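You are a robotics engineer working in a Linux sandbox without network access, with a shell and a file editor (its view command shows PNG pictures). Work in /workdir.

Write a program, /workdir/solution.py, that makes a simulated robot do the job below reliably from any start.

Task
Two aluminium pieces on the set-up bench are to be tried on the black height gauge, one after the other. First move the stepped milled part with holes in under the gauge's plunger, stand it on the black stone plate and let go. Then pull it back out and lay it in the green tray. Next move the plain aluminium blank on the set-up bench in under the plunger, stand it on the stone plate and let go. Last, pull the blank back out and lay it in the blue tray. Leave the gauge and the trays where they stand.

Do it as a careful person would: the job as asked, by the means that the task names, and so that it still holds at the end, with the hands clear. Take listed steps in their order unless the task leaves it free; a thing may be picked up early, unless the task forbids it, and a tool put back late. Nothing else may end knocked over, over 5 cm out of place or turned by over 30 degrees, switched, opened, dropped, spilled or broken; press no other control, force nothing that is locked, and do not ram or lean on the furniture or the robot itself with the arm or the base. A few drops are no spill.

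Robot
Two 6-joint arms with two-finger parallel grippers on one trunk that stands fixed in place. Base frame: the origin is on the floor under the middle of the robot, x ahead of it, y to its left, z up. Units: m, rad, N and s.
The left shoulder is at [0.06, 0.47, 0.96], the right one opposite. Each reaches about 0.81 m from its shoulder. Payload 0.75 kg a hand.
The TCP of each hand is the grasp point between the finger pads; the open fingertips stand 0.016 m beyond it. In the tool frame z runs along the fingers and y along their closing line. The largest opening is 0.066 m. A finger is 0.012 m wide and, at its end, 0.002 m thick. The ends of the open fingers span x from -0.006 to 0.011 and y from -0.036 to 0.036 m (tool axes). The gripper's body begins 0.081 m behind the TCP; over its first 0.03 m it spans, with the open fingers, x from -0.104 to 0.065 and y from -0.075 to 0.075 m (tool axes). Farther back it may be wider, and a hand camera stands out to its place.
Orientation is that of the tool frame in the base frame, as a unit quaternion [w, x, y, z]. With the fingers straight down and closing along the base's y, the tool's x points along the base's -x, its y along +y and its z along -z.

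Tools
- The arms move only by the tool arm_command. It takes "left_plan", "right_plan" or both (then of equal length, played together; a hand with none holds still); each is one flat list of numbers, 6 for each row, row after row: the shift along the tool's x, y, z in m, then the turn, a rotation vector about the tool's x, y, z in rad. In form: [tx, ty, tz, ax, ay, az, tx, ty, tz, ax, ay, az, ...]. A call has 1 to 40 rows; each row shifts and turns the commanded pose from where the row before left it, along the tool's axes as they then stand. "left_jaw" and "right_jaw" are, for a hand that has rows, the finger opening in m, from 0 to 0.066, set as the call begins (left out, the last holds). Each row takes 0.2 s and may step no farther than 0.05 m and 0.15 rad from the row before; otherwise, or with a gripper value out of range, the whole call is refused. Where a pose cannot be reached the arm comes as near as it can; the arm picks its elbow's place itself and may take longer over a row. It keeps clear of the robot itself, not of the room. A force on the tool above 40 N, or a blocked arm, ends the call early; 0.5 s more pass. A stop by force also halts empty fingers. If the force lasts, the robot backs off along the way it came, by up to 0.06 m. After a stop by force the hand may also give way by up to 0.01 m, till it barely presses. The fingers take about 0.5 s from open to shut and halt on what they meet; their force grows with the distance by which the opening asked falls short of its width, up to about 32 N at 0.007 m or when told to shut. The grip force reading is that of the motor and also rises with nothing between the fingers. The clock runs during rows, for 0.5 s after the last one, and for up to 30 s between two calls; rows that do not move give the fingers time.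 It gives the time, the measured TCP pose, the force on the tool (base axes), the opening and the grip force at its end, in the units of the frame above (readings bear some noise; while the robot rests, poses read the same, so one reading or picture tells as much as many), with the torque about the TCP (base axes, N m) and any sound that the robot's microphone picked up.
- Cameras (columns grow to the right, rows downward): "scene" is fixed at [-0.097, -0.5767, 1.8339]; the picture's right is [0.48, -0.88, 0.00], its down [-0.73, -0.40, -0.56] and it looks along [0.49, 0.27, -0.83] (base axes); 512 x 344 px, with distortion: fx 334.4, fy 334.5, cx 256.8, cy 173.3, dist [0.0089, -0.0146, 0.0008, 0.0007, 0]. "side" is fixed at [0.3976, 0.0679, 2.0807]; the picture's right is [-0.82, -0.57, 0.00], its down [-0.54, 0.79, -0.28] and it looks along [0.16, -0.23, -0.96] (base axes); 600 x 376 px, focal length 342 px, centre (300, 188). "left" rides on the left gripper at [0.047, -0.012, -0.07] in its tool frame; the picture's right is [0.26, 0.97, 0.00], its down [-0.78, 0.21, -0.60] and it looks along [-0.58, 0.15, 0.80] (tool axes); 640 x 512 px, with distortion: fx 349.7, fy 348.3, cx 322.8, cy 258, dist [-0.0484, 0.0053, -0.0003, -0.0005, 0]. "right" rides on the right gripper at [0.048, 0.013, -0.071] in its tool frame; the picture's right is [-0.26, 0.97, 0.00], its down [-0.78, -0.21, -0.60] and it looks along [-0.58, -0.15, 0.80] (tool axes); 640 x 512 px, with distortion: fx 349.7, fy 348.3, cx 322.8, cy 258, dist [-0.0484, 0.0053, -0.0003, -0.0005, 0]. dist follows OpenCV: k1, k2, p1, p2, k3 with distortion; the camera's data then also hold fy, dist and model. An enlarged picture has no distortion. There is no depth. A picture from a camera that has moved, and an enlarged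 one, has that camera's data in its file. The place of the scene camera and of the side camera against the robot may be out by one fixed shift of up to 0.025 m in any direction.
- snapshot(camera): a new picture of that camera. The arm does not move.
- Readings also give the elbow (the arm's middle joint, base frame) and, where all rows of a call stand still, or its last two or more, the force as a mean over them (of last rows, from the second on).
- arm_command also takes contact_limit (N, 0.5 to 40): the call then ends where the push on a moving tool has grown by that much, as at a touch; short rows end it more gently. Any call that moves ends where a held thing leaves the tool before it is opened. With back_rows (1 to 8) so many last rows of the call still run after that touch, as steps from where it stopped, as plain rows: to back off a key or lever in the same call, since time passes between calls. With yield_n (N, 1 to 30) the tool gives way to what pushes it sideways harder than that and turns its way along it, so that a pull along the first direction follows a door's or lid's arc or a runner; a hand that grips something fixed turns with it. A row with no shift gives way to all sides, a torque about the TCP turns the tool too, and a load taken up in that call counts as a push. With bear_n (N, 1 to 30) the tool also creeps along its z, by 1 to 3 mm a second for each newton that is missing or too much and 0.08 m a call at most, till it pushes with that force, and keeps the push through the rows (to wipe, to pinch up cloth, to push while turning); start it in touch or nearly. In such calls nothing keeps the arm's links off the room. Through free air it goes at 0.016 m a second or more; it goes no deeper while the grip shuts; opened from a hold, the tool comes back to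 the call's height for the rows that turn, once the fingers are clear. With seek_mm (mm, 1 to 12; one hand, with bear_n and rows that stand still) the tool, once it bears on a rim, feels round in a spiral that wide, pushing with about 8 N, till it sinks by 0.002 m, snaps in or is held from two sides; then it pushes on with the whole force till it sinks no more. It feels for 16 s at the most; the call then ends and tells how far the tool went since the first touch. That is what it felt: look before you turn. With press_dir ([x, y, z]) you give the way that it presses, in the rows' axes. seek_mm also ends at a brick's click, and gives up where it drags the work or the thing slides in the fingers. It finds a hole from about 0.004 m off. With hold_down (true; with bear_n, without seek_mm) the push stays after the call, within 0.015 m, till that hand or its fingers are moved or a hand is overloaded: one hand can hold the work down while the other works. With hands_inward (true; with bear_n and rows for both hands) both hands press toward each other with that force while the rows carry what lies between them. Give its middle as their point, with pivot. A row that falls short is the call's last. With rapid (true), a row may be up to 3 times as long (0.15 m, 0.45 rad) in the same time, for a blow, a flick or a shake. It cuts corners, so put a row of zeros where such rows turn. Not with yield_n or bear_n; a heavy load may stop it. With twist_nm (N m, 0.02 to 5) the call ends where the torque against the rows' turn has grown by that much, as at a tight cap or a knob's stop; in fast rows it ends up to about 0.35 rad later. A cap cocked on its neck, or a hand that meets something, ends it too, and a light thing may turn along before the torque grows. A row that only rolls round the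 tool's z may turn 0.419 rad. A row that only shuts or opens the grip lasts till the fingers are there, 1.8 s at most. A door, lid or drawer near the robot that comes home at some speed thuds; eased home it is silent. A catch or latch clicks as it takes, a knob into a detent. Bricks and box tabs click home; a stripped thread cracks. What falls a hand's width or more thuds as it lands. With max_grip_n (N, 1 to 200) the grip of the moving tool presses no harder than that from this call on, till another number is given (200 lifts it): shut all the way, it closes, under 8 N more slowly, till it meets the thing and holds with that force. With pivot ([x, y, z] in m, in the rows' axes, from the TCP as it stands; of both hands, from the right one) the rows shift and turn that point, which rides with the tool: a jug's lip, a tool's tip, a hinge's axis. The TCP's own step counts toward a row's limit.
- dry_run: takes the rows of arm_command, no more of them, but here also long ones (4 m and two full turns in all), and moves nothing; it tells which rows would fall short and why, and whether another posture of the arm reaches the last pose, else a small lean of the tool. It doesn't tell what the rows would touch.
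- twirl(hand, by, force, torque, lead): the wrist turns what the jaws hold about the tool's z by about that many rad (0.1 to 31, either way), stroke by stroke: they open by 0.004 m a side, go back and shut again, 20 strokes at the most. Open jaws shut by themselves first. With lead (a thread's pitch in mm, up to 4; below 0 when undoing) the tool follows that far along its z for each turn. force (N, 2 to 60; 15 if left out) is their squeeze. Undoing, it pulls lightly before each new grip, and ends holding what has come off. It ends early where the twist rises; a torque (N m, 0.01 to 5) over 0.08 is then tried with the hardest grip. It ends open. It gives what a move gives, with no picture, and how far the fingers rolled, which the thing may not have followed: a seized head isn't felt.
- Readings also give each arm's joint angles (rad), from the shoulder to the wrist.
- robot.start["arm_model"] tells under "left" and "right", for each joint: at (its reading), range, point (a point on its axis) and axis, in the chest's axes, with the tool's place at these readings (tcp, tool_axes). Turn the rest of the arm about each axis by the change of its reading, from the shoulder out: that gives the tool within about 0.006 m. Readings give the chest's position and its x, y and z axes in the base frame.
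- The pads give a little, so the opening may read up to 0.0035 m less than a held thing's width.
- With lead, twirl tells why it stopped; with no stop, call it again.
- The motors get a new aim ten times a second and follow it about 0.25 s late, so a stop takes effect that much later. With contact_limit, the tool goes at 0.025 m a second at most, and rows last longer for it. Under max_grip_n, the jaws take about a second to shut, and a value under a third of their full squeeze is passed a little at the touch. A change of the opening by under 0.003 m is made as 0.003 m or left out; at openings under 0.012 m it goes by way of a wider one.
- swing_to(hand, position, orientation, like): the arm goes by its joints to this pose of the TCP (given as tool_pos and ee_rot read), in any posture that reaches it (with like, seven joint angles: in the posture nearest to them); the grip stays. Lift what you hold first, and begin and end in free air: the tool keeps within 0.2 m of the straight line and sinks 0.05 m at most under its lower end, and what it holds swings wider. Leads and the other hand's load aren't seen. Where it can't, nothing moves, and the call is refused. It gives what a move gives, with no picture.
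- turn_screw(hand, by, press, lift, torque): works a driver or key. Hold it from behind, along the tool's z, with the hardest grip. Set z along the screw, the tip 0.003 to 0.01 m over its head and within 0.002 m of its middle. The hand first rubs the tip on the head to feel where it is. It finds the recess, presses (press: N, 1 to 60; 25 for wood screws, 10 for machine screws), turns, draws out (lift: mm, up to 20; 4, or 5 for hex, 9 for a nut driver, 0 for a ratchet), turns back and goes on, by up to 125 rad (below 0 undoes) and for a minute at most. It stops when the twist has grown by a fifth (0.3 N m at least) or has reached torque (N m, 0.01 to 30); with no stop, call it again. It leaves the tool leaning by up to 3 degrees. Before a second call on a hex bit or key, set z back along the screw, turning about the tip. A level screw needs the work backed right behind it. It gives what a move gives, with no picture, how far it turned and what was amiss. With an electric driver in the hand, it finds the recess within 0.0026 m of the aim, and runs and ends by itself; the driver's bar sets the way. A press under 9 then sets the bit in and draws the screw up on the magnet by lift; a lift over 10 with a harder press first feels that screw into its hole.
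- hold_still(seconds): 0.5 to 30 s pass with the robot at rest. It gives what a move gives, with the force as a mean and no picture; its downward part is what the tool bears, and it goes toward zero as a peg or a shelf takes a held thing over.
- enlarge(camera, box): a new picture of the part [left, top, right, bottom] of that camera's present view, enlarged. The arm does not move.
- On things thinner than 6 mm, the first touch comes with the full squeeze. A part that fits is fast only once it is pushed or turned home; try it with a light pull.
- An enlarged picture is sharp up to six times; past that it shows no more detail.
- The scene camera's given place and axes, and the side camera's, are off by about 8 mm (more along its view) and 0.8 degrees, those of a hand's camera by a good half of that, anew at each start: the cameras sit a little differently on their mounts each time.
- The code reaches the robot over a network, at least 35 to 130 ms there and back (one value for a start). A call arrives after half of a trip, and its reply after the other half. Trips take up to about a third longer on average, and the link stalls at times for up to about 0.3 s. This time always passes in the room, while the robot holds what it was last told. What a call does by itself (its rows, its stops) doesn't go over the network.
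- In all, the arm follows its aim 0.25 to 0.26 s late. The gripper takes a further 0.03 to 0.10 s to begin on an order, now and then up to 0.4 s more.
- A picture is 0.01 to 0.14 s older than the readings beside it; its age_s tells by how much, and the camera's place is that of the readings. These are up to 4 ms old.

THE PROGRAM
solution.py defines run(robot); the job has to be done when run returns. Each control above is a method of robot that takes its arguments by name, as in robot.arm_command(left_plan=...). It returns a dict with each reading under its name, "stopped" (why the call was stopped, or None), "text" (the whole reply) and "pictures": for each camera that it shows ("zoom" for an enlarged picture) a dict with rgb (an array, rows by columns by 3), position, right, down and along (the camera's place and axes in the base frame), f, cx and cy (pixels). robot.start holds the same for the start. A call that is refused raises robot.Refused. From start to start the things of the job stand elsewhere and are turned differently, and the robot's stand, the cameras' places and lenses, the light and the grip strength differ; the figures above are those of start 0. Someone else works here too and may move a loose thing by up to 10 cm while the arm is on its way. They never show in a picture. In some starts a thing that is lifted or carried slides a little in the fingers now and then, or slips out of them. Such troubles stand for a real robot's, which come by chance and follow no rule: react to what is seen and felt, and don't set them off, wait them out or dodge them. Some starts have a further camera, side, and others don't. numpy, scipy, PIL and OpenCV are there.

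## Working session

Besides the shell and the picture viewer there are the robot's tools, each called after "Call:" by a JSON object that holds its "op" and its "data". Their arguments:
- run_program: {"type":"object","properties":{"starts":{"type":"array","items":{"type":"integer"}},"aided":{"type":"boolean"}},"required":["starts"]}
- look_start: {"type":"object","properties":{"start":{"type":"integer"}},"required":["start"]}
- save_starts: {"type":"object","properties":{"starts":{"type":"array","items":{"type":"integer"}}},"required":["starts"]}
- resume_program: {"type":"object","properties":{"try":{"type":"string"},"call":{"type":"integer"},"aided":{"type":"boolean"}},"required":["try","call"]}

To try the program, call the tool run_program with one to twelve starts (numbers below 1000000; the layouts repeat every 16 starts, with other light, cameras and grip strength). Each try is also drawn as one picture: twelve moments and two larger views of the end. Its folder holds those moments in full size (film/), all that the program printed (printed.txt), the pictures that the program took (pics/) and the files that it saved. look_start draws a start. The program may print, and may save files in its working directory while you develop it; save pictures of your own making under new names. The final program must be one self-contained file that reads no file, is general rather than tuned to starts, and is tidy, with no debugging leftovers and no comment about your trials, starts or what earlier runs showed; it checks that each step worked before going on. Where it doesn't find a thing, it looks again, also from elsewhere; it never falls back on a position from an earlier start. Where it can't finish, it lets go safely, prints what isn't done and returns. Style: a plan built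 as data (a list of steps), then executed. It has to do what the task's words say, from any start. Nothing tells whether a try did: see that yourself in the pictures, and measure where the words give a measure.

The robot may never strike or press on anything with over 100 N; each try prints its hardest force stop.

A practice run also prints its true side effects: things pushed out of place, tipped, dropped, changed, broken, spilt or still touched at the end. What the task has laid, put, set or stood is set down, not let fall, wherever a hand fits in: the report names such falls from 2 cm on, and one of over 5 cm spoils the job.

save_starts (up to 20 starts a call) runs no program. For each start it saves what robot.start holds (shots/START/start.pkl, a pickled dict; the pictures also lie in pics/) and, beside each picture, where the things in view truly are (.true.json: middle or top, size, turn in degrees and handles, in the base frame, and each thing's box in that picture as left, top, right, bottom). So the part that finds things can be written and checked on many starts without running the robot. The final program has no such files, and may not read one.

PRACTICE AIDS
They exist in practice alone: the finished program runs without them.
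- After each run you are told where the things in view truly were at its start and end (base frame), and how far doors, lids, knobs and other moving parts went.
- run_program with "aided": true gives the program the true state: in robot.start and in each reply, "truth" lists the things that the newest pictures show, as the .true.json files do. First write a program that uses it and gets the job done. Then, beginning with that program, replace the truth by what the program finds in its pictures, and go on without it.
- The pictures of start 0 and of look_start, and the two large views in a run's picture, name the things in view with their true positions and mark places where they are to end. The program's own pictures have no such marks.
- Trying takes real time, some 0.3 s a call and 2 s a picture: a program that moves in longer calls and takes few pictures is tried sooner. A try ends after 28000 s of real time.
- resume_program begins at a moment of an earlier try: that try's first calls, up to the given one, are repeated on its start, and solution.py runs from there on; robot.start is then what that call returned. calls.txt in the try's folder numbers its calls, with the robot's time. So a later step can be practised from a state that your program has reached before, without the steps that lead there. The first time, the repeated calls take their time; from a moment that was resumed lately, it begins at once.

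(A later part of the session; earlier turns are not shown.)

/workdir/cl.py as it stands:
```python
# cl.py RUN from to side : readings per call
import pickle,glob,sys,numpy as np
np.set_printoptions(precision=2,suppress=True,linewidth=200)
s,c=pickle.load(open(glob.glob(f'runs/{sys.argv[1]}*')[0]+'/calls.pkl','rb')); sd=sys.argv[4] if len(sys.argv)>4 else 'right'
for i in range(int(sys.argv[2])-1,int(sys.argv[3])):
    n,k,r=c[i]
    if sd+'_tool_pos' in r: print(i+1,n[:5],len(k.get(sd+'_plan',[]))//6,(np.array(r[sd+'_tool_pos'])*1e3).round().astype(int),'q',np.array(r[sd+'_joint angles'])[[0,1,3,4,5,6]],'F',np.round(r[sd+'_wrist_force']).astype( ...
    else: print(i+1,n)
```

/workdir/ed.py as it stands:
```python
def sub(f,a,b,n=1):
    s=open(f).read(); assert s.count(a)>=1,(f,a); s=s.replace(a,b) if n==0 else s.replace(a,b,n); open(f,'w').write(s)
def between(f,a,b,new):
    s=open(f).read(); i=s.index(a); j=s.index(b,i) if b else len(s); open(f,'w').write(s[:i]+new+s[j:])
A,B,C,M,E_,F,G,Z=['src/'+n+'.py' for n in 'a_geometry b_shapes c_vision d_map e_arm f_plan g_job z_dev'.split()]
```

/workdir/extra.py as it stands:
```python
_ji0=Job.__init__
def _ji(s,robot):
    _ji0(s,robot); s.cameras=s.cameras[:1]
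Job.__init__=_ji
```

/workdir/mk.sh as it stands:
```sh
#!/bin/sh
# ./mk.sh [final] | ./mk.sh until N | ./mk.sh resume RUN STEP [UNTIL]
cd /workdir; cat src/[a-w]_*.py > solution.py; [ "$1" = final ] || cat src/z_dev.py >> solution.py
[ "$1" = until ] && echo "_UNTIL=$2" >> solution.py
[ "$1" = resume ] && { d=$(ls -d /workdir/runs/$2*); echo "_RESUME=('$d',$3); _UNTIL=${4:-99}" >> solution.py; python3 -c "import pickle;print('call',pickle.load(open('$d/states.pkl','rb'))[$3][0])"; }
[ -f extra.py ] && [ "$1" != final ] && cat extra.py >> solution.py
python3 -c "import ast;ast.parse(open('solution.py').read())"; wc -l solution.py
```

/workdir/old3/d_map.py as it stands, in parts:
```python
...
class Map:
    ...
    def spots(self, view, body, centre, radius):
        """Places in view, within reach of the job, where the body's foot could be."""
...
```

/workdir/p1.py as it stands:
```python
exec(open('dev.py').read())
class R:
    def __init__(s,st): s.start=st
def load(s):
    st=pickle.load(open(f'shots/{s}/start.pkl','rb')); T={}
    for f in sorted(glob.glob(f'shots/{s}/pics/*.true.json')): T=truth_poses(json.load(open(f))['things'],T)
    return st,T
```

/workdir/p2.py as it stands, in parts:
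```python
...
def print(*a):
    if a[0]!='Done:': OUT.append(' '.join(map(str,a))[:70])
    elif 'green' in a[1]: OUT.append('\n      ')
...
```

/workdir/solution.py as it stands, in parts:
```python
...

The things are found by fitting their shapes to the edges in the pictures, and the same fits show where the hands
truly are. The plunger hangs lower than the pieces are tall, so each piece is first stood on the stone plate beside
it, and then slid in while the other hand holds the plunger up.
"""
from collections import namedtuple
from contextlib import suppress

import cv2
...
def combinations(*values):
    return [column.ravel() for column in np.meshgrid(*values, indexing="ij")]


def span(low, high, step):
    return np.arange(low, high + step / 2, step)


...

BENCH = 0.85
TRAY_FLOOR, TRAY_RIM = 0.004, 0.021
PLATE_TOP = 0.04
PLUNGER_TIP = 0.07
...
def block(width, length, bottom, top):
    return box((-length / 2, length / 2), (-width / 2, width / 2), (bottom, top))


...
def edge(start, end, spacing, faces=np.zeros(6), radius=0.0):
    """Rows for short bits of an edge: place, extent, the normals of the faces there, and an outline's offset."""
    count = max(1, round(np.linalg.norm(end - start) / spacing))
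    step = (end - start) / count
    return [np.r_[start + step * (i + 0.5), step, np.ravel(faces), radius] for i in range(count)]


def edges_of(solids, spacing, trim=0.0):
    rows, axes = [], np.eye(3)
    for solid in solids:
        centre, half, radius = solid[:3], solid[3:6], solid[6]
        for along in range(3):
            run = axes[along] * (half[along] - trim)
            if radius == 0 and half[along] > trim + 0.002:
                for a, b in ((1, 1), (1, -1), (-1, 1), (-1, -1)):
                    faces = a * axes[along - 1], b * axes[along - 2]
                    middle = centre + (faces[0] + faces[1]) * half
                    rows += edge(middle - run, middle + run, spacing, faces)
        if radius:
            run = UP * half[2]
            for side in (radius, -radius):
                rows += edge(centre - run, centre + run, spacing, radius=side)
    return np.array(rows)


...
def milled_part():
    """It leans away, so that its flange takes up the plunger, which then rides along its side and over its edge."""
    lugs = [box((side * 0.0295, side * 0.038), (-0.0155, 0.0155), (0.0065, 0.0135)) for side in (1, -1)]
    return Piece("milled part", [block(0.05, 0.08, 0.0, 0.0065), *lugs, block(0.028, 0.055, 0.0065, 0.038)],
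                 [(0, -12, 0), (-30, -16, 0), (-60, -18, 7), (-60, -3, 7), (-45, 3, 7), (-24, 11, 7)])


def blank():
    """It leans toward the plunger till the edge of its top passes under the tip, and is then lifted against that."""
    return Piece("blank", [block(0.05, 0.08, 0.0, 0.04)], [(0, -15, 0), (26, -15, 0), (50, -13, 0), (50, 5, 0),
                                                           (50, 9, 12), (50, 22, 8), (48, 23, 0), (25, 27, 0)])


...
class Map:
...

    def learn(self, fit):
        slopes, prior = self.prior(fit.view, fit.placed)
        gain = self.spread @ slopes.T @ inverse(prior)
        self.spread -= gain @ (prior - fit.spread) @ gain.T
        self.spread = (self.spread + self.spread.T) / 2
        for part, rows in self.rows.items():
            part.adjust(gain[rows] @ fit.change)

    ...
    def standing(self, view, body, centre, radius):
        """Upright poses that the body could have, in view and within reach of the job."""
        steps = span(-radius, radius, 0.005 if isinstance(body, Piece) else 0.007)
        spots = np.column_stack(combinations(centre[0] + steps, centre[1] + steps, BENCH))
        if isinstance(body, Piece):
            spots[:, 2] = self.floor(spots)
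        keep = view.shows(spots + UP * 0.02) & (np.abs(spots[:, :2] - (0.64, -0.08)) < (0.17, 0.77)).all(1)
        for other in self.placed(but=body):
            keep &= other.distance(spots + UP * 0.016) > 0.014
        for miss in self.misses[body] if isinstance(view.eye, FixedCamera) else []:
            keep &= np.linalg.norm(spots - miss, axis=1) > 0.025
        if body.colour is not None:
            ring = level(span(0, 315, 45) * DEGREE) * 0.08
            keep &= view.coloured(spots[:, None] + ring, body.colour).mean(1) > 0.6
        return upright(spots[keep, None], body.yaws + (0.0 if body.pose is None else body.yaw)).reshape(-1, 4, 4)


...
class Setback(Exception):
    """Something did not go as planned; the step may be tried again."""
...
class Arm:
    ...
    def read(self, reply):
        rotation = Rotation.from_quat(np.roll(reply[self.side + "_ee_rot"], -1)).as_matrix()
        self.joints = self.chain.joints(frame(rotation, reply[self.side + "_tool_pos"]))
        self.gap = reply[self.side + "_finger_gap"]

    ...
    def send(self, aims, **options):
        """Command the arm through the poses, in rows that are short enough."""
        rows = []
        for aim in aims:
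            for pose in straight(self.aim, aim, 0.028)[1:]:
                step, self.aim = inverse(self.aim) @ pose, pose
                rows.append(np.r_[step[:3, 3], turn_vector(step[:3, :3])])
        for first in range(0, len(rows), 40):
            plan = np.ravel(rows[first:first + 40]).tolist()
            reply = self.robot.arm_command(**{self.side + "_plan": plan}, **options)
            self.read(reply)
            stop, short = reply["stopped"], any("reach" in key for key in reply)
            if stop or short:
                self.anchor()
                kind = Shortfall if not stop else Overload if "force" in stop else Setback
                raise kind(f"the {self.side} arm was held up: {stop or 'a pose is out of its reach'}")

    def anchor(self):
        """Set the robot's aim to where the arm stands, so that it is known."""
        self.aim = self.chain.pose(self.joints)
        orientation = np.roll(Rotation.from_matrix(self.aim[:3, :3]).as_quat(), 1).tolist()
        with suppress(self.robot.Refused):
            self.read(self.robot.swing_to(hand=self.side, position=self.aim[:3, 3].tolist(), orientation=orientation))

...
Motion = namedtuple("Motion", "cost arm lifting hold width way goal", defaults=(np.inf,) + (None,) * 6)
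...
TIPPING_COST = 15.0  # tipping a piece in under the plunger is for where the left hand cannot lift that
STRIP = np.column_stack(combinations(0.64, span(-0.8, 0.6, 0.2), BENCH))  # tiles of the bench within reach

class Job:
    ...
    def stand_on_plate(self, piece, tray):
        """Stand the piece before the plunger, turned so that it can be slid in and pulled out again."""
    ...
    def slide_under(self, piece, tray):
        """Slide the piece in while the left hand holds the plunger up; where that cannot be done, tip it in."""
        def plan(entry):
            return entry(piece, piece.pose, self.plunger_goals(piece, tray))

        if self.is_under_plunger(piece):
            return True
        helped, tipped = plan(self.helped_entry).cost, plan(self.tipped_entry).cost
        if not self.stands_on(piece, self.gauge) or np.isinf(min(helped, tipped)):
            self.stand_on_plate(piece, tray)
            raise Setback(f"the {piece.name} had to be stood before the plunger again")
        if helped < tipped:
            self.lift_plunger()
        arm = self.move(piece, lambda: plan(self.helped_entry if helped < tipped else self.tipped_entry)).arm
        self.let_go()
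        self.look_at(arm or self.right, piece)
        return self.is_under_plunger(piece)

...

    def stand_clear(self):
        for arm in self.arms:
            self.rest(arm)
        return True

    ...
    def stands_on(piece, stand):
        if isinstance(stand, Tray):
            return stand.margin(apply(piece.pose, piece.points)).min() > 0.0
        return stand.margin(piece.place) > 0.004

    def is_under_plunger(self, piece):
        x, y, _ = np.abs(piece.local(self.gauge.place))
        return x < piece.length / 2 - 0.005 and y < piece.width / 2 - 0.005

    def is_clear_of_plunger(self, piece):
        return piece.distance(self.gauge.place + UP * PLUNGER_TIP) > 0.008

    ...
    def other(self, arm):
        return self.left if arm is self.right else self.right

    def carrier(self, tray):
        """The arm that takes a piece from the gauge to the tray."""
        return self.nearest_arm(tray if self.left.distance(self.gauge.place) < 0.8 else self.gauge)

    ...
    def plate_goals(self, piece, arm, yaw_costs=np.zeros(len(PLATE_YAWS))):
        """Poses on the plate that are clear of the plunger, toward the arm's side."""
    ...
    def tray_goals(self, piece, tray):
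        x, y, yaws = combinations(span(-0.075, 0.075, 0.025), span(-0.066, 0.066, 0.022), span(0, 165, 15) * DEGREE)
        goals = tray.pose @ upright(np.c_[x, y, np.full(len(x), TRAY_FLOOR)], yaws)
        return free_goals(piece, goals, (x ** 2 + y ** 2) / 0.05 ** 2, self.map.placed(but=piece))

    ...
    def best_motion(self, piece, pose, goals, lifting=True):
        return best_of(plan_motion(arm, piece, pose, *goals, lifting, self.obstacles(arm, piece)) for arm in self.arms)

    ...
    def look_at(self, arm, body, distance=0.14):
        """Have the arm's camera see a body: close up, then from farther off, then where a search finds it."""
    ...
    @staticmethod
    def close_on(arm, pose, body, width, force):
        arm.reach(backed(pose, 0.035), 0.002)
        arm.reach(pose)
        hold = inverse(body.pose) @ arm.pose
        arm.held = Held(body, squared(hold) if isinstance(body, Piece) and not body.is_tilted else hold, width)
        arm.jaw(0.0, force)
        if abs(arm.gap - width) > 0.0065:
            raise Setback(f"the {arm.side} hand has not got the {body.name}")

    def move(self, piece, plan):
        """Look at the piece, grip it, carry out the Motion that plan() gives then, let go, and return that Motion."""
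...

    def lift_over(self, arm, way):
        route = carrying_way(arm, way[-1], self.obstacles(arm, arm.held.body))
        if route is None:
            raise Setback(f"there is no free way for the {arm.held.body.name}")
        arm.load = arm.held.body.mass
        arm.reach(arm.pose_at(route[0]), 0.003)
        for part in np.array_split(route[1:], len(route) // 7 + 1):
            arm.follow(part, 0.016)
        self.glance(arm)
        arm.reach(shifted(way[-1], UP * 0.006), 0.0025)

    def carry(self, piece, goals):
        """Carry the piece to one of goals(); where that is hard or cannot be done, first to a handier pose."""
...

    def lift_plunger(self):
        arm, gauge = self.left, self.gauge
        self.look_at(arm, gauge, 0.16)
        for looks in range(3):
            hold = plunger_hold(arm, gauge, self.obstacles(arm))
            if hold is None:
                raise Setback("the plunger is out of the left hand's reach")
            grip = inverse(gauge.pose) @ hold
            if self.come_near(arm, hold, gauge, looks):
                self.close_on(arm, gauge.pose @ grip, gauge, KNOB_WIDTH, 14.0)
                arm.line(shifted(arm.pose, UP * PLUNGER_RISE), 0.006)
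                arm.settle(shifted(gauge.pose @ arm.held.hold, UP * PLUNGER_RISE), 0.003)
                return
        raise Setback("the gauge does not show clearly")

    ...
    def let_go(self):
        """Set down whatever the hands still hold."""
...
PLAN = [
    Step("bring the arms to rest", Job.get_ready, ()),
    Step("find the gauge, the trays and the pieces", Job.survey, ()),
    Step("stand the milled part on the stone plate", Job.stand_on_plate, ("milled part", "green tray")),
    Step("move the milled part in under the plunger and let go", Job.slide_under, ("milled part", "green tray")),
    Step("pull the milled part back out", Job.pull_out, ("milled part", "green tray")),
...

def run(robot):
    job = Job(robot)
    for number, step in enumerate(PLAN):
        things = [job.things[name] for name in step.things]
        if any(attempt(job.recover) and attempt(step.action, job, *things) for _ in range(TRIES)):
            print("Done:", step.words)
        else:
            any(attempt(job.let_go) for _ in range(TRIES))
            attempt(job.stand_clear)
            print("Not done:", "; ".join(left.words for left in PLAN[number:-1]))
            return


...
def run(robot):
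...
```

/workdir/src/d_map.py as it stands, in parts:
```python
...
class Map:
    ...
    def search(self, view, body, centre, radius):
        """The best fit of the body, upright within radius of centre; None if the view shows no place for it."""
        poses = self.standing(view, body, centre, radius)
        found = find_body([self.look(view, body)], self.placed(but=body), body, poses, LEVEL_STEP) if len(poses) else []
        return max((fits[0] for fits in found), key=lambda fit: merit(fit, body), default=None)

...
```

```bash
cd /workdir; sed -n '/^\[6[0-9]\]/,/^\[10[0-5]\]/p' runs/037_start84/ev.txt | cut -c1-200 | head -50; python3 cl.py 037_start84 66 94 left | cut -c1-220 | head -40
```

```text
[61]     settle l 1 err 0,-0,-1 bend 0.99 pitch 0.58 F 12,-14,-2
[62]   see l gauge q0.81 jump 2,0,0   
[63]     settle l 0 err -0,0,-1 bend 0.93 pitch 0.56 F -16,17,-3
[64]     settle l 0 err 0,0,0 bend 0.69 pitch 0.52 F -17,18,-3
[65]    jaw l 24 13.6
[66]     settle l 0 err 1,-0,-2 bend 0.61 pitch 0.53 F -22,24,-5
[66] PLAN milled Sr c3 d24/24 h0 b11 ga(-2,-6;70)
[68]   see r milled q0.67 jump -0,-1,0 est -43,-32;69 true -41,-32;68 z0.890 tilt0 plunger 0.0237
[68] PLAN milled Sr c3 d24/24 h0 b11 ga(-2,-6;70)
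[70]     settle r 0 err 0,-1,-3 bend 1.26 pitch 0.68 F -12,-8,3
[71]   see r milled q0.67 jump 1,0,0 est -43,-32;69 true -41,-32;68 z0.890 tilt0 plunger 0.0235
[72]     settle r 0 err 0,-0,0 bend 1.21 pitch 0.67 F -13,-6,4
[73]     settle r 0 err 1,1,-0 bend 1.06 pitch 0.63 F -10,-7,4
[74]    jaw r 28 23.2
[76]   glance q0.75 jump 1,0,-1 true -21,-19;70 z0.890 tilt0 est -24,-19,40
[76]     settle r 0 err -0,0,0 bend 0.88 pitch 0.67 F 
[80]     settle r 3 err -1,1,-0 bend 0.65 pitch 0.71 F 2,2,2
[82]    jaw r 66 0.0
[85] STOP stopped in row 11 (left hand): the force on the tool passed its limit at 40 N (the readings are from after the {} [0.838]
[87] STOP stopped in row 6 (left hand): the force on the tool passed its limit at 40 N (the readings are from after the  {} [0.841]
[89] STOP stopped in row 5 (left hand): the force on the tool passed its limit at 40 N (the readings are from after the  {} [0.848]
[90] Setback: the left arm was held up: stopped in row 5 (left hand): the force on the tool passed its limit at 40 N (the readings are from after the stop); the commanded pose is now the measured one
[92]    jaw l 66 0.0
[94] Done: move the milled part in under the plunger and let go
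[94] PLAN milled Sr c2 d28/29 h0 b22 ga(-52,30;68)
[98]   see r milled q0.65 jump -2,-3,0 est -3,-7;71 true -1,-6;70 z0.890 tilt0 plunger 0.008
[98] PLAN milled Sr c2 d28/29 h0 b22 ga(-52,30;68)
[103]     settle r 3 err -0,0,0 bend 0.91 pitch 0.76 F 3,2,-6
66 arm_c 19 [ 604    2 1169] q [ 0.85  0.7   0.8  -1.41  0.53  1.39] F [-22  24  -5] T [0.08, -0.04, -0.18] g 0.0235  
67 arm_c 0 [ 604    2 1170] q [ 0.85  0.7   0.79 -1.41  0.53  1.39] F [-16  17  -3] T [0.07, 0.0, -0.17] g 0.0235  
68 snapshot
69 arm_c 0 [ 604    1 1170] q [ 0.85  0.7   0.79 -1.41  0.54  1.39] F [-14  12  -1] T [0.03, 0.02, -0.1] g 0.0235  
70 arm_c 0 [ 604    1 1170] q [ 0.85  0.7   0.79 -1.41  0.54  1.39] F [-13  12   0] T [0.02, 0.02, 0.0] g 0.0235  
71 snapshot
72 arm_c 0 [ 604    1 1170] q [ 0.85  0.7   0.79 -1.41  0.54  1.39] F [-13  11   0] T [0.09, 0.0, -0.01] g 0.0235  
73 arm_c 0 [ 604    1 1170] q [ 0.85  0.7   0.79 -1.41  0.54  1.39] F [-12  10   0] T [0.07, 0.01, 0.05] g 0.0235  
74 arm_c 0 [ 604    1 1170] q [ 0.85  0.7   0.79 -1.41  0.54  1.39] F [-11   9  -1] T [0.05, 0.02, -0.02] g 0.0235  
75 arm_c 0 [ 604    1 1169] q [ 0.85  0.7   0.79 -1.41  0.54  1.39] F [-11   9   0] T [0.06, 0.01, 0.06] g 0.0235  
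76 snapshot
77 arm_c 0 [ 605    1 1168] q [ 0.85  0.71  0.79 -1.41  0.54  1.38] F [-13  12  -2] T [0.09, -0.06, 0.07] g 0.0235  
78 arm_c 0 [ 605    1 1168] q [ 0.85  0.71  0.79 -1.41  0.54  1.38] F [-12  11   0] T [0.05, -0.05, -0.04] g 0.0235  
79 arm_c 0 [ 604    1 1168] q [ 0.85  0.71  0.79 -1.41  0.54  1.38] F [-13  10  -2] T [0.07, -0.01, 0.01] g 0.0235  
80 arm_c 0 [ 604    1 1168] q [ 0.85  0.71  0.79 -1.41  0.54  1.38] F [-11   9  -1] T [0.03, 0.0, 0.2] g 0.0235  
81 arm_c 0 [ 604    1 1168] q [ 0.85  0.71  0.79 -1.41  0.54  1.38] F [-11   9   0] T [0.08, -0.04, 0.12] g 0.0235  
82 arm_c 0 [ 604    1 1168] q [ 0.85  0.71  0.79 -1.41  0.54  1.38] F [-11  10  -1] T [0.06, -0.03, 0.04] g 0.0235  
83 arm_c 0 [ 604    1 1168] q [ 0.85  0.71  0.79 -1.41  0.54  1.38] F [-10   8   0] T [0.07, -0.01, 0.09] g 0.0235  
84 arm_c 0 [ 605    1 1168] q [ 0.85  0.71  0.79 -1.41  0.54  1.38] F [-10   8   0] T [0.06, 0.03, 0.16] g 0.0235  
85 arm_c 12 [ 604    1 1155] q [ 0.85  0.7   0.84 -1.45  0.53  1.44] F [1 0 0] T [0.03, -0.1, 0.28] g 0.0235 stopped in row 11  
86 swing 0 [ 604    1 1154] q [ 0.85  0.7   0.84 -1.45  0.53  1.44] F [0 2 6] T [-0.09, 0.11, 0.21] g 0.0235  
87 arm_c 7 [ 604    1 1154] q [ 0.85  0.7   0.84 -1.45  0.53  1.44] F [ 7 -6  2] T [0.01, 0.13, 0.28] g 0.0235 stopped in row 6 ( 
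88 swing 0 [ 604    1 1154] q [ 0.85  0.7   0.84 -1.46  0.53  1.44] F [-1  2  6] T [-0.07, 0.03, 0.32] g 0.0235  
89 arm_c 6 [ 604    1 1154] q [ 0.85  0.69  0.85 -1.45  0.52  1.44] F [ 4 -1  0] T [-0.08, 0.08, 0.28] g 0.0235 stopped in row 5 ( 
90 swing 0 [ 604    1 1154] q [ 0.85  0.69  0.85 -1.45  0.52  1.44] F [0 0 6] T [-0.07, 0.08, 0.23] g 0.0235  
91 arm_c 5 [ 604    1 1155] q [ 0.85  0.69  0.85 -1.47  0.52  1.45] F [ 21 -21  -2] T [0.01, -0.02, 0.04] g 0.0235  
92 arm_c 4 [ 602    3 1161] q [ 0.85  0.68  0.85 -1.46  0.53  1.45] F [  9 -10  -3] T [-0.07, 0.08, -0.27] g 0.0658  
93 arm_c 24 [ 573   11 1158] q [ 0.89  0.57  1.06 -1.61  0.56  1.62] F [ 19 -21   2] T [-0.05, 0.13, -0.35] g 0.0658  
94 arm_c 19 [ 530   25 1158] q [ 0.94  0.42  1.29 -1.71  0.62  1.76] F [ 12 -14  -1] T [0.05, -0.06, -0.02] g 0.0658  
```

View /workdir/runs/037_start84/film.png

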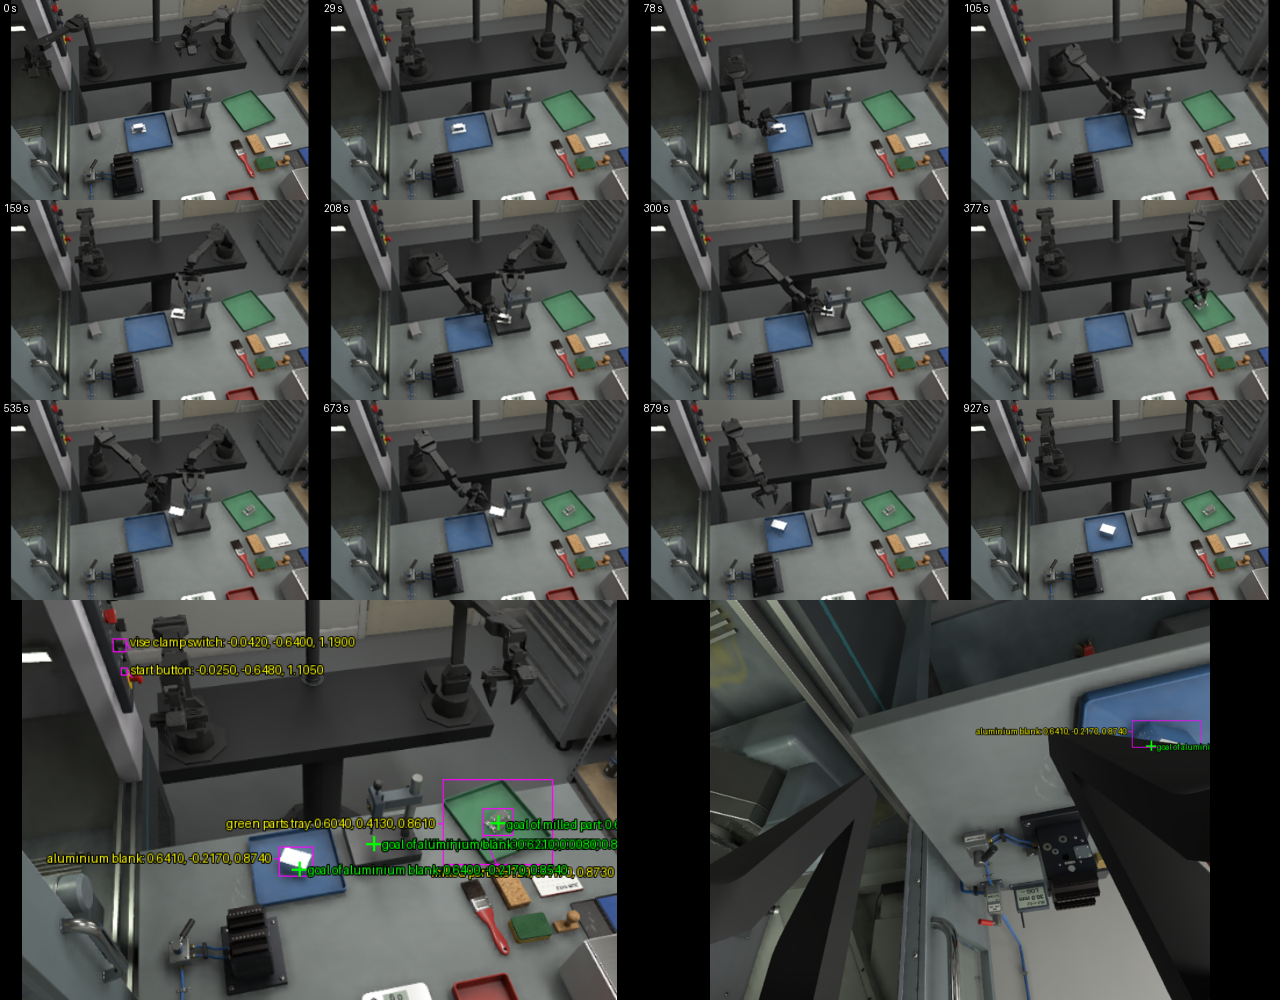

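```bash
cd /workdir; ls runs/037_start84 runs/037_start84/film | head -40
```

```text
runs/037_start84:
calls.pkl
calls.txt
cases.pkl
ev.txt
falls.pkl
film
film.png
pics
printed.txt
solution.py
states.pkl

runs/037_start84/film:
00_0s.png
01_29s.png
02_78s.png
03_105s.png
04_159s.png
05_208s.png
06_300s.png
07_377s.png
08_535s.png
09_673s.png
10_879s.png
11_927s.png
```

```bash
cd /workdir; rm -f extra.py; cat ed.py; ./mk.sh final; python3 - <<'E'
import ast,re,collections
s=open('solution.py').read(); t=ast.parse(s)
names=collections.Counter(re.findall(r'[A-Za-z_]\w*',re.sub(r'""".*?"""|#.*','',s,flags=0)))
defs=[]
for n in ast.walk(t):
    if isinstance(n,(ast.FunctionDef,ast.ClassDef)): defs.append(n.name)
    if isinstance(n,ast.Name) and isinstance(n.ctx,ast.Store): defs.append(n.id)
    if isinstance(n,ast.Attribute) and isinstance(n.ctx,ast.Store): defs.append(n.attr)
print('once',[d for d in set(defs) if names[d]<2])
for f in ast.walk(t):
    if isinstance(f,ast.FunctionDef):
        used={n.id for n in ast.walk(f) if isinstance(n,ast.Name) and isinstance(n.ctx,ast.Load)}
        st={n.id for n in ast.walk(f) if isinstance(n,ast.Name) and isinstance(n.ctx,ast.Store)}|{a.arg for a in f.args.args}
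        u=st-used-{'_','self'}
        if u: print(f.name,u)
print('long',[i+1 for i,l in enumerate(s.split('\n')) if len(l)>120 or l!=l.rstrip()])
print('nodoc',[f.name for f in ast.walk(t) if isinstance(f,(ast.FunctionDef,ast.ClassDef)) and not ast.get_docstring(f) and f.end_lineno-f.lineno>5])
E
python3 -c "import pyflakes" ; cat p2.py | head -70
```

```text
def sub(f,a,b,n=1):
    s=open(f).read(); assert s.count(a)>=1,(f,a); s=s.replace(a,b) if n==0 else s.replace(a,b,n); open(f,'w').write(s)
def between(f,a,b,new):
    s=open(f).read(); i=s.index(a); j=s.index(b,i) if b else len(s); open(f,'w').write(s[:i]+new+s[j:])
A,B,C,M,E_,F,G,Z=['src/'+n+'.py' for n in 'a_geometry b_shapes c_vision d_map e_arm f_plan g_job z_dev'.split()]
1826 solution.py
once []
weigh {'best'}
long []
nodoc ['edges_of', 'run', '__init__', '__init__', '__init__', 'learn', '__init__', 'surcharge', '__init__', 'close_on', 'lift_over', 'lift_plunger', 'weigh', 'plan']
exec(open('p1.py').read())
# kinematic mock: checks planning only
rng=np.random.default_rng(0); OUT=[]
def follow(self,route,pace,learn=True):
    route=np.vstack([self.joints,route]); P=self.pose_at(np.linspace(route[:-1],route[1:],8)).reshape(-1,4,4)
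    if all(b.pose is not None for b in J.map.bodies):
        ob=[b for b in J.obstacles(self) if not isinstance(b,Piece)]
        pts=apply(P,hand_points(self.side,self.gap))
        for c,who in [(b.distance(pts).min(),b.name[:2]) for b in ob]+[(pts[...,2].min()-BENCH,'be')]:
            if c<J.low and not(self.held and self.held.body is J.gauge): J.low,J.who=c,who+('H' if self.held else '')
    if self.held and self.held.body is not J.gauge: J.bends+=list(route[:,2]); J.pitch=min(J.pitch,route[:,4].min())
    if not((route[1:]>Arm.LOW-.1)&(route[1:]<Arm.HIGH+.1)).all(): OUT.append(f'LIMIT{route[-1].round(2)}')
    self.joints=route[-1]
def jaw(self,o,f=200): self.gap=o or (self.held.width if self.held else 0)
Arm.follow=follow; Arm.jaw=jaw; Arm.anchor=lambda s:None; Arm.view=lambda s:type('V',(),{})()
Map.sight=lambda s,v,b,r,e=0:True; Job.glance=lambda s,a:None
def find(self,b,p=None): b.pose=T[b.name.split()[0]]; self.map.loosen(b,b.doubt(.1,.5))
Job.find=find
_mv=Job.move
def mv(self,piece,plan):
    m=_mv(self,piece,plan)
    dip=lambda P: np.degrees(np.arcsin(-P[2,2]))
    if m.arm:
        g=m.goal[:3,3]; ref=min([self.gauge,self.things['green tray'],self.things['blue tray']],key=lambda b:np.linalg.norm(b.place-g)); pad=(m.hold@PAD)[:3,3]
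        OUT.append(f"{'W' if len(m.way)>1 else 'C' if m.lifting else 'S'}{m.arm.side[0]} c{m.cost:.0f} d{dip(m.hold):.0f}/{dip(m.way[-1]):.0f} h{np.degrees(wrapped(bearing(m.hold[:,2]),np.pi)):.0f} b{np.hypot(*pad[:2])*1e3:.0f} ({(g-ref.place)[0]*1e3:.0f},{(g-ref.place)[1]*1e3:.0f};{np.degrees(wrapped(bearing(m.goal[:,0]),np.pi)):.0f})"+self.txt)
    else: OUT.append('-')
    return m
Job.move=mv
_sd=Job.set_down
def sd(self,arm):
    p=arm.held.body; _sd(self,arm); p.pose=nudged(p.pose,rng.normal(size=6)*[.002,.002,0,0,0,.04]); b=self.bends; self.txt=f' m{self.low*1e3:.0f}{self.who} e{b[0]:.2f}/{min(b):.2f}/{b[-1]:.2f} p{self.pitch:.2f}'.replace('0.','.'); self.low=1; self.bends=[]; self.pitch=9
Job.set_down=sd
_lp=Job.lift_plunger
def lp(self):
    _lp(self); OUT.append("P"); self.low=1
Job.lift_plunger=lp
_n=Job.nudge
def nudge(self,p):
    arm=self.right; push=plan_push(arm,p,self.obstacles(arm,p)); _n(self,p); OUT.append('NUDGE')
    a=push[0][:3,3]; d=push[1][:3,3]-a; p.pose=p.pose@upright(d*.25,np.sign(np.cross(a,d)[2])*.5)
Job.nudge=nudge
_i=Job.__init__
def init(self,r):
    global J; _i(self,r); J=self; self.low=1; self.bends=[]; self.pitch=9
Job.__init__=init
_p=print
def print(*a):
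    if a[0]!='Done:': OUT.append(' '.join(map(str,a))[:70])
    elif 'green' in a[1]: OUT.append('\n      ')
if __name__=='__main__':
  for s in map(int,sys.argv[1:]):
    st,T=load(s); OUT.clear(); t=time.time(); run(R(st)); _p(s,f'[{time.time()-t:.0f}s]',' | '.join(OUT),flush=True)Traceback (most recent call last):
  File "<string>", line 1, in <module>
    import pyflakes
ModuleNotFoundError: No module named 'pyflakes'
```

```bash
cd /workdir; cat p1.py; python3 - <<'E'
import glob,json,numpy as np
for s in range(16):
    T={}
    for f in glob.glob(f'shots/{s}/**/*.true.json',recursive=True):
        d=json.load(open(f)); d=d if isinstance(d,list) else d.get('things',d)
        for t in d: T[t['name']]=t
    g=T['gauge plate']['top']
    def rel(n,k):
        t=T.get(n); 
        if not t: return '-'
        p=np.array(t.get(k) or t.get('centre') or t.get('top'))
        return f"{p[0]:.3f},{p[1]:+.3f};{t['yaw']:+4.0f}"
    print(s,g[:2],'| blue',rel('blue blank tray','top'),'| green',rel('green parts tray','top'),'| m',rel('milled part','centre'),'| b',rel('aluminium blank','centre'))
E
```

```text
exec(open('dev.py').read())
class R:
    def __init__(s,st): s.start=st
def load(s):
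    st=pickle.load(open(f'shots/{s}/start.pkl','rb')); T={}
    for f in sorted(glob.glob(f'shots/{s}/pics/*.true.json')): T=truth_poses(json.load(open(f))['things'],T)
    return st,T
0 [0.632, -0.175] | blue 0.652,-0.400; -90 | green 0.647,+0.144;-177 | m 0.622,-0.450;-180 | b 0.635,-0.707;  +8
1 [0.62, -0.068] | blue 0.640,-0.293; -90 | green 0.604,+0.265; +84 | m 0.610,-0.343;+180 | b 0.547,-0.514; +38
2 [0.62, 0.007] | blue 0.640,-0.218; -90 | green 0.591,+0.435; +91 | m 0.610,-0.268;+180 | b 0.592,-0.424; +75
3 [0.62, 0.034] | blue 0.640,-0.191; -90 | green 0.609,+0.348;+175 | m 0.610,-0.241;-180 | b 0.560,-0.432; -95
4 [0.62, 0.009] | blue 0.640,-0.216; -90 | green 0.604,+0.413;-168 | m 0.610,-0.266;+180 | b 0.577,-0.511; -77
5 [0.569, -0.025] | blue 0.589,-0.250; -90 | green 0.599,+0.262; -88 | m 0.559,-0.300;+180 | b 0.597,-0.447; +35
6 [0.67, 0.077] | blue 0.690,-0.148; -90 | green 0.647,+0.454;+175 | m 0.660,-0.198;+180 | b 0.606,-0.421;  +2
7 [0.638, 0.125] | blue 0.658,-0.100; -90 | green 0.658,+0.420; -90 | m 0.628,-0.150;+180 | b 0.675,-0.326; +21
8 [0.648, 0.075] | blue 0.668,-0.150; -90 | green 0.640,+0.417;+104 | m 0.638,-0.200;-180 | b 0.636,-0.460; +66
9 [0.654, 0.075] | blue 0.674,-0.150; -90 | green 0.609,+0.405; +81 | m 0.644,-0.200;+180 | b 0.665,-0.463; +53
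10 [0.62, -0.01] | blue 0.640,-0.235; -90 | green 0.640,+0.285; -90 | m 0.610,-0.285;-180 | b 0.587,-0.480;-143
11 [0.582, -0.025] | blue 0.602,-0.250; -90 | green 0.602,+0.270; -90 | m 0.572,-0.300;+180 | b 0.616,-0.469; -10
12 [0.588, 0.075] | blue 0.608,-0.150; -90 | green 0.611,+0.377; -94 | m 0.578,-0.200;-180 | b 0.566,-0.440;  +1
13 [0.62, -0.038] | blue 0.640,-0.263; -90 | green 0.613,+0.316;+163 | m 0.610,-0.313;+180 | b 0.662,-0.474;+167
14 [0.62, 0.018] | blue 0.640,-0.207; -90 | green 0.606,+0.394;-175 | m 0.610,-0.257;-180 | b 0.610,-0.476; +96
15 [0.62, -0.031] | blue 0.640,-0.256; -90 | green 0.620,+0.332; +97 | m 0.610,-0.306;-180 | b 0.726,-0.435; +73
```

```bash
cd /workdir; python3 - <<'E'
import glob,re,numpy as np
for d in sorted(glob.glob('runs/028*')+glob.glob('runs/03[4-7]*')):
    try: L=open(d+'/ev.txt').read().split('\n')
    except: continue
    out=[]
    for i,l in enumerate(L):
        if 'Done: move' in l:
            for m in reversed(L[:i]):
                r=re.search(r'see . (\w+).* true (-?\d+),(-?\d+);.*tilt(\d+)(?: plunger (\S+))?',m)
                if r: out.append(f'{r[1][0]} {np.hypot(int(r[2]),int(r[3])):.0f}mm p{r[5]}'); break
    if out: print(d[5:],int(d.split('start')[1])%16,out)
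E
```

```text
028_start48 0 ['m 1mm p0.008', 'b 6mm p0.01']
028_start50 2 ['m 4mm p0.008', 'b 2mm p0.01']
028_start53 5 ['m 5mm p0.008', 'b 1mm p0.01']
028_start55 7 ['m 14mm p0.008', 'b 10mm p0.01']
034_start51 3 ['m 6mm p0.008', 'b 3mm p0.01']
034_start57 9 ['m 11mm p0.008', 'b 6mm p0.01']
034_start60 12 ['m 8mm p0.008', 'b 6mm p0.01']
034_start61 13 ['m 9mm p0.008', 'b 3mm p0.01']
034_start62 14 ['m 5mm p0.008', 'b 3mm p0.01']
034_start63 15 ['m 3mm p0.008', 'b 1mm p0.01']
035_start64 0 ['m 9mm p0.008', 'b 6mm p0.01']
035_start65 1 ['m 13mm p0.008', 'b 5mm p0.01']
035_start71 7 ['m 4mm p0.008', 'b 9mm p0.01']
035_start74 10 ['m 2mm p0.008', 'b 2mm p0.01']
035_start78 14 ['m 6mm p0.008', 'b 63mm p0.021']
037_start72 8 ['m 14mm p0.008', 'b 7mm p0.01']
037_start84 4 ['m 52mm p0.0235', 'b 2mm p0.01']
037_start86 6 ['m 20mm p0.008', 'b 18mm p0.01']
037_start91 11 ['m 2mm p0.008', 'b 2mm p0.01']
```

```bash
cd /workdir; cp -r src old3/src_before_tidy; python3 - <<'E'
from ed import *
between(A,'The things are found','"""\nfrom','''The things are found by fitting their shapes to the edges in the pictures, and the same fits show where the hands
truly are. The plunger hangs lower than the pieces are tall, so each piece is first stood on the stone plate beside
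it, and then slid in while the left hand holds the plunger up. Where that hand cannot reach, the piece is tipped so
that it raises the plunger by itself. A piece that slips out of the fingers is looked for and stood upright again.

PLAN, at the end, lists the steps. run() carries them out, and tries a step again until a look shows it to be done.
''')
sub(B,'"""It leans away, so that its flange takes up the plunger, which then rides along its side and over its edge."""',
 '"""The stepped part. Tipped away from the plunger, it scoops that up with its flange and carries it over its top."""')
sub(B,'"""It leans toward the plunger till the edge of its top passes under the tip, and is then lifted against that."""',
 '"""The plain block. Tipped toward the plunger, it gets an edge under the tip and is then lifted against that."""')
sub(B,'BENCH = 0.85\n','BENCH = 0.85\nWORK_MIDDLE, WORK_HALF = np.array([(0.64, -0.08), (0.17, 0.77)])  # the strip of the bench that the arms can reach\n')
sub(B,'def edges_of(solids, spacing, trim=0.0):\n','def edges_of(solids, spacing, trim=0.0):\n    """Rows for the edges of the boxes, less trim at each end, and for the outlines of the posts."""\n')
sub(M,'(np.abs(spots[:, :2] - (0.64, -0.08)) < (0.17, 0.77))','(np.abs(spots[:, :2] - WORK_MIDDLE) < WORK_HALF)')
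sub(M,'    def learn(self, fit):\n','    def learn(self, fit):\n        """Pass what a fit has shown on to the bodies and the eyes."""\n')
sub(G,'STRIP = np.column_stack(combinations(0.64, span(-0.8, 0.6, 0.2), BENCH))  # tiles of the bench within reach',
      'TILES = np.column_stack(combinations(WORK_MIDDLE[0], span(-0.8, 0.6, 0.2), BENCH))  # spots that a search looks at')
sub(G,'STRIP','TILES',0)
between(G,'''        if self.is_under_plunger(piece):
            return True
''','    def stand_clear','''        arm = self.right
        if not self.is_under_plunger(piece):
            helped, tipped = plan(self.helped_entry).cost, plan(self.tipped_entry).cost
            if not self.stands_on(piece, self.gauge) or np.isinf(min(helped, tipped)):
                self.stand_on_plate(piece, tray)
                raise Setback(f"the {piece.name} had to be stood before the plunger again")
            if helped < tipped:
                self.lift_plunger()
            arm = self.move(piece, lambda: plan(self.helped_entry if helped < tipped else self.tipped_entry)).arm or arm
            self.let_go()
        self.look_at(arm, piece)
        return self.is_under_plunger(piece)

    def pull_out(self, piece, tray):
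        """Slide the piece out, if possible toward the arm that is to carry it on."""
        def plan():
            goals = (self.plate_goals(piece, toward) for toward in (carrier, self.other(carrier)))
            motions = (self.best_motion(piece, piece.pose, wanted, False) for wanted in goals)
            return next((motion for motion in motions if motion.cost < 25), Motion())

        arm = carrier = self.carrier(tray)
        if not self.is_clear_of_plunger(piece):
            arm = self.move(piece, plan).arm or arm
        self.look_at(arm, piece)
        return self.is_clear_of_plunger(piece)

    def lay(self, piece, tray):
        """Carry the piece to the tray; from where no one arm can do that, by way of the plate."""
        if not (self.is_clear_of_plunger(piece) or self.pull_out(piece, tray)):
            return False
        self.look_at(self.carrier(tray), tray, 0.22)
        direct = self.best_motion(piece, piece.pose, self.tray_goals(piece, tray))
        if direct.arm is None and not self.stands_on(piece, self.gauge):
            self.carry(piece, lambda: self.plate_goals(piece, self.carrier(tray)))
        self.carry(piece, lambda: self.tray_goals(piece, tray))
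        self.look_at(self.carrier(tray), tray, 0.22)
        return self.stands_on(piece, tray)

''')
sub(G,'    def close_on(arm, pose, body, width, force):\n','    def close_on(arm, pose, body, width, force):\n        """Go in to the pose and shut the fingers; their opening has to show the width of the body."""\n')
sub(G,'    def lift_over(self, arm, way):\n','    def lift_over(self, arm, way):\n        """Lift the held piece and bring it to just above the end of the way."""\n')
sub(G,'    def lift_plunger(self):\n','    def lift_plunger(self):\n        """Have the left hand take the plunger by its knob and hold it above the height of the pieces."""\n')
sub(G,'def run(robot):\n','def run(robot):\n    """Carry out the plan. Where a step keeps failing, let go, take the hands clear and say what is not done."""\n')
sub(E_,'''            reply = self.robot.arm_command(**{self.side + "_plan": plan}, **options)
''','''            try:
                reply = self.robot.arm_command(**{self.side + "_plan": plan}, **options)
            except self.robot.Refused as refusal:
                self.anchor()
                raise Setback(f"the {self.side} arm refused to move: {refusal}") from refusal
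''')
E
./mk.sh final; awk 'length>120{print FILENAME": "FNR}' solution.py; ./mk.sh; timeout 500 python3 p2.py 0 6 | cut -c1-900
```

```text
1842 solution.py
1955 solution.py
0 [26s] Cr c19 d45/45 h-7 b0 (-44,-34;52) m15gaH e.77/.74/1.34 p.58 | Wr c18 d36/36 h0 b16 (-4,-5;50) m11gaH e1.51/.86/1.31 p.48 | Sr c1 d33/33 h0 b16 (-44,-34;52) m14gaH e1.32/1.32/1.55 p.48 | Cr c15 d25/25 h-90 b5 (-48,-47;-57) m2beH e.99/.33/.36 p.40 | 
       | Cr c18 d35/35 h0 b0 (-44,-34;-15) m15gaH e.81/.79/1.30 p.81 | Wr c18 d36/36 h0 b16 (-6,0;0) m10gaH e1.34/.88/1.26 p.51 | Sr c1 d31/31 h0 b5 (-44,-34;-15) m17gaH e1.29/1.29/1.36 p.55 | Cr c0 d40/40 h0 b0 (0,0;-30) m17gaH e1.30/1.27/1.30 p.69
6 [8s] Cr c21 d30/25 h-15 b6 (-60,-50;60) m12bl e.77/.75/.77 p.41 | P | Sr c11 d26/26 h0 b22 (-12,-14;50) m16gaH e.81/.32/.33 p.38 | Sr c5 d26/26 h0 b22 (-52,22;52) m16gaH e.37/.37/.43 p.36 | Cl c1 d45/45 h-90 b0 (0,0;55) m15grH e.96/.93/1.33 p.42 | 
       | Cr c16 d30/25 h-8 b6 (-60,-50;60) m12be e.89/.74/.77 p.41 | P | Sr c8 d16/16 h0 b22 (-7,-10;55) m5bl e.94/.40/.40 p.33 | Sr c9 d18/18 h0 b22 (-60,-50;68) m12blH e.35/.35/.85 p.31 | Cr c5 d25/30 h-8 b6 (0,-0;60) m8blH e.72/.62/.77 p.50
```

```bash
cd /workdir; ./mk.sh final; cp solution.py old3/final_v1.py; md5sum solution.py
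```

```text
1842 solution.py
e733d3fb6a9bc5759935da9f722d8d33  solution.py
```

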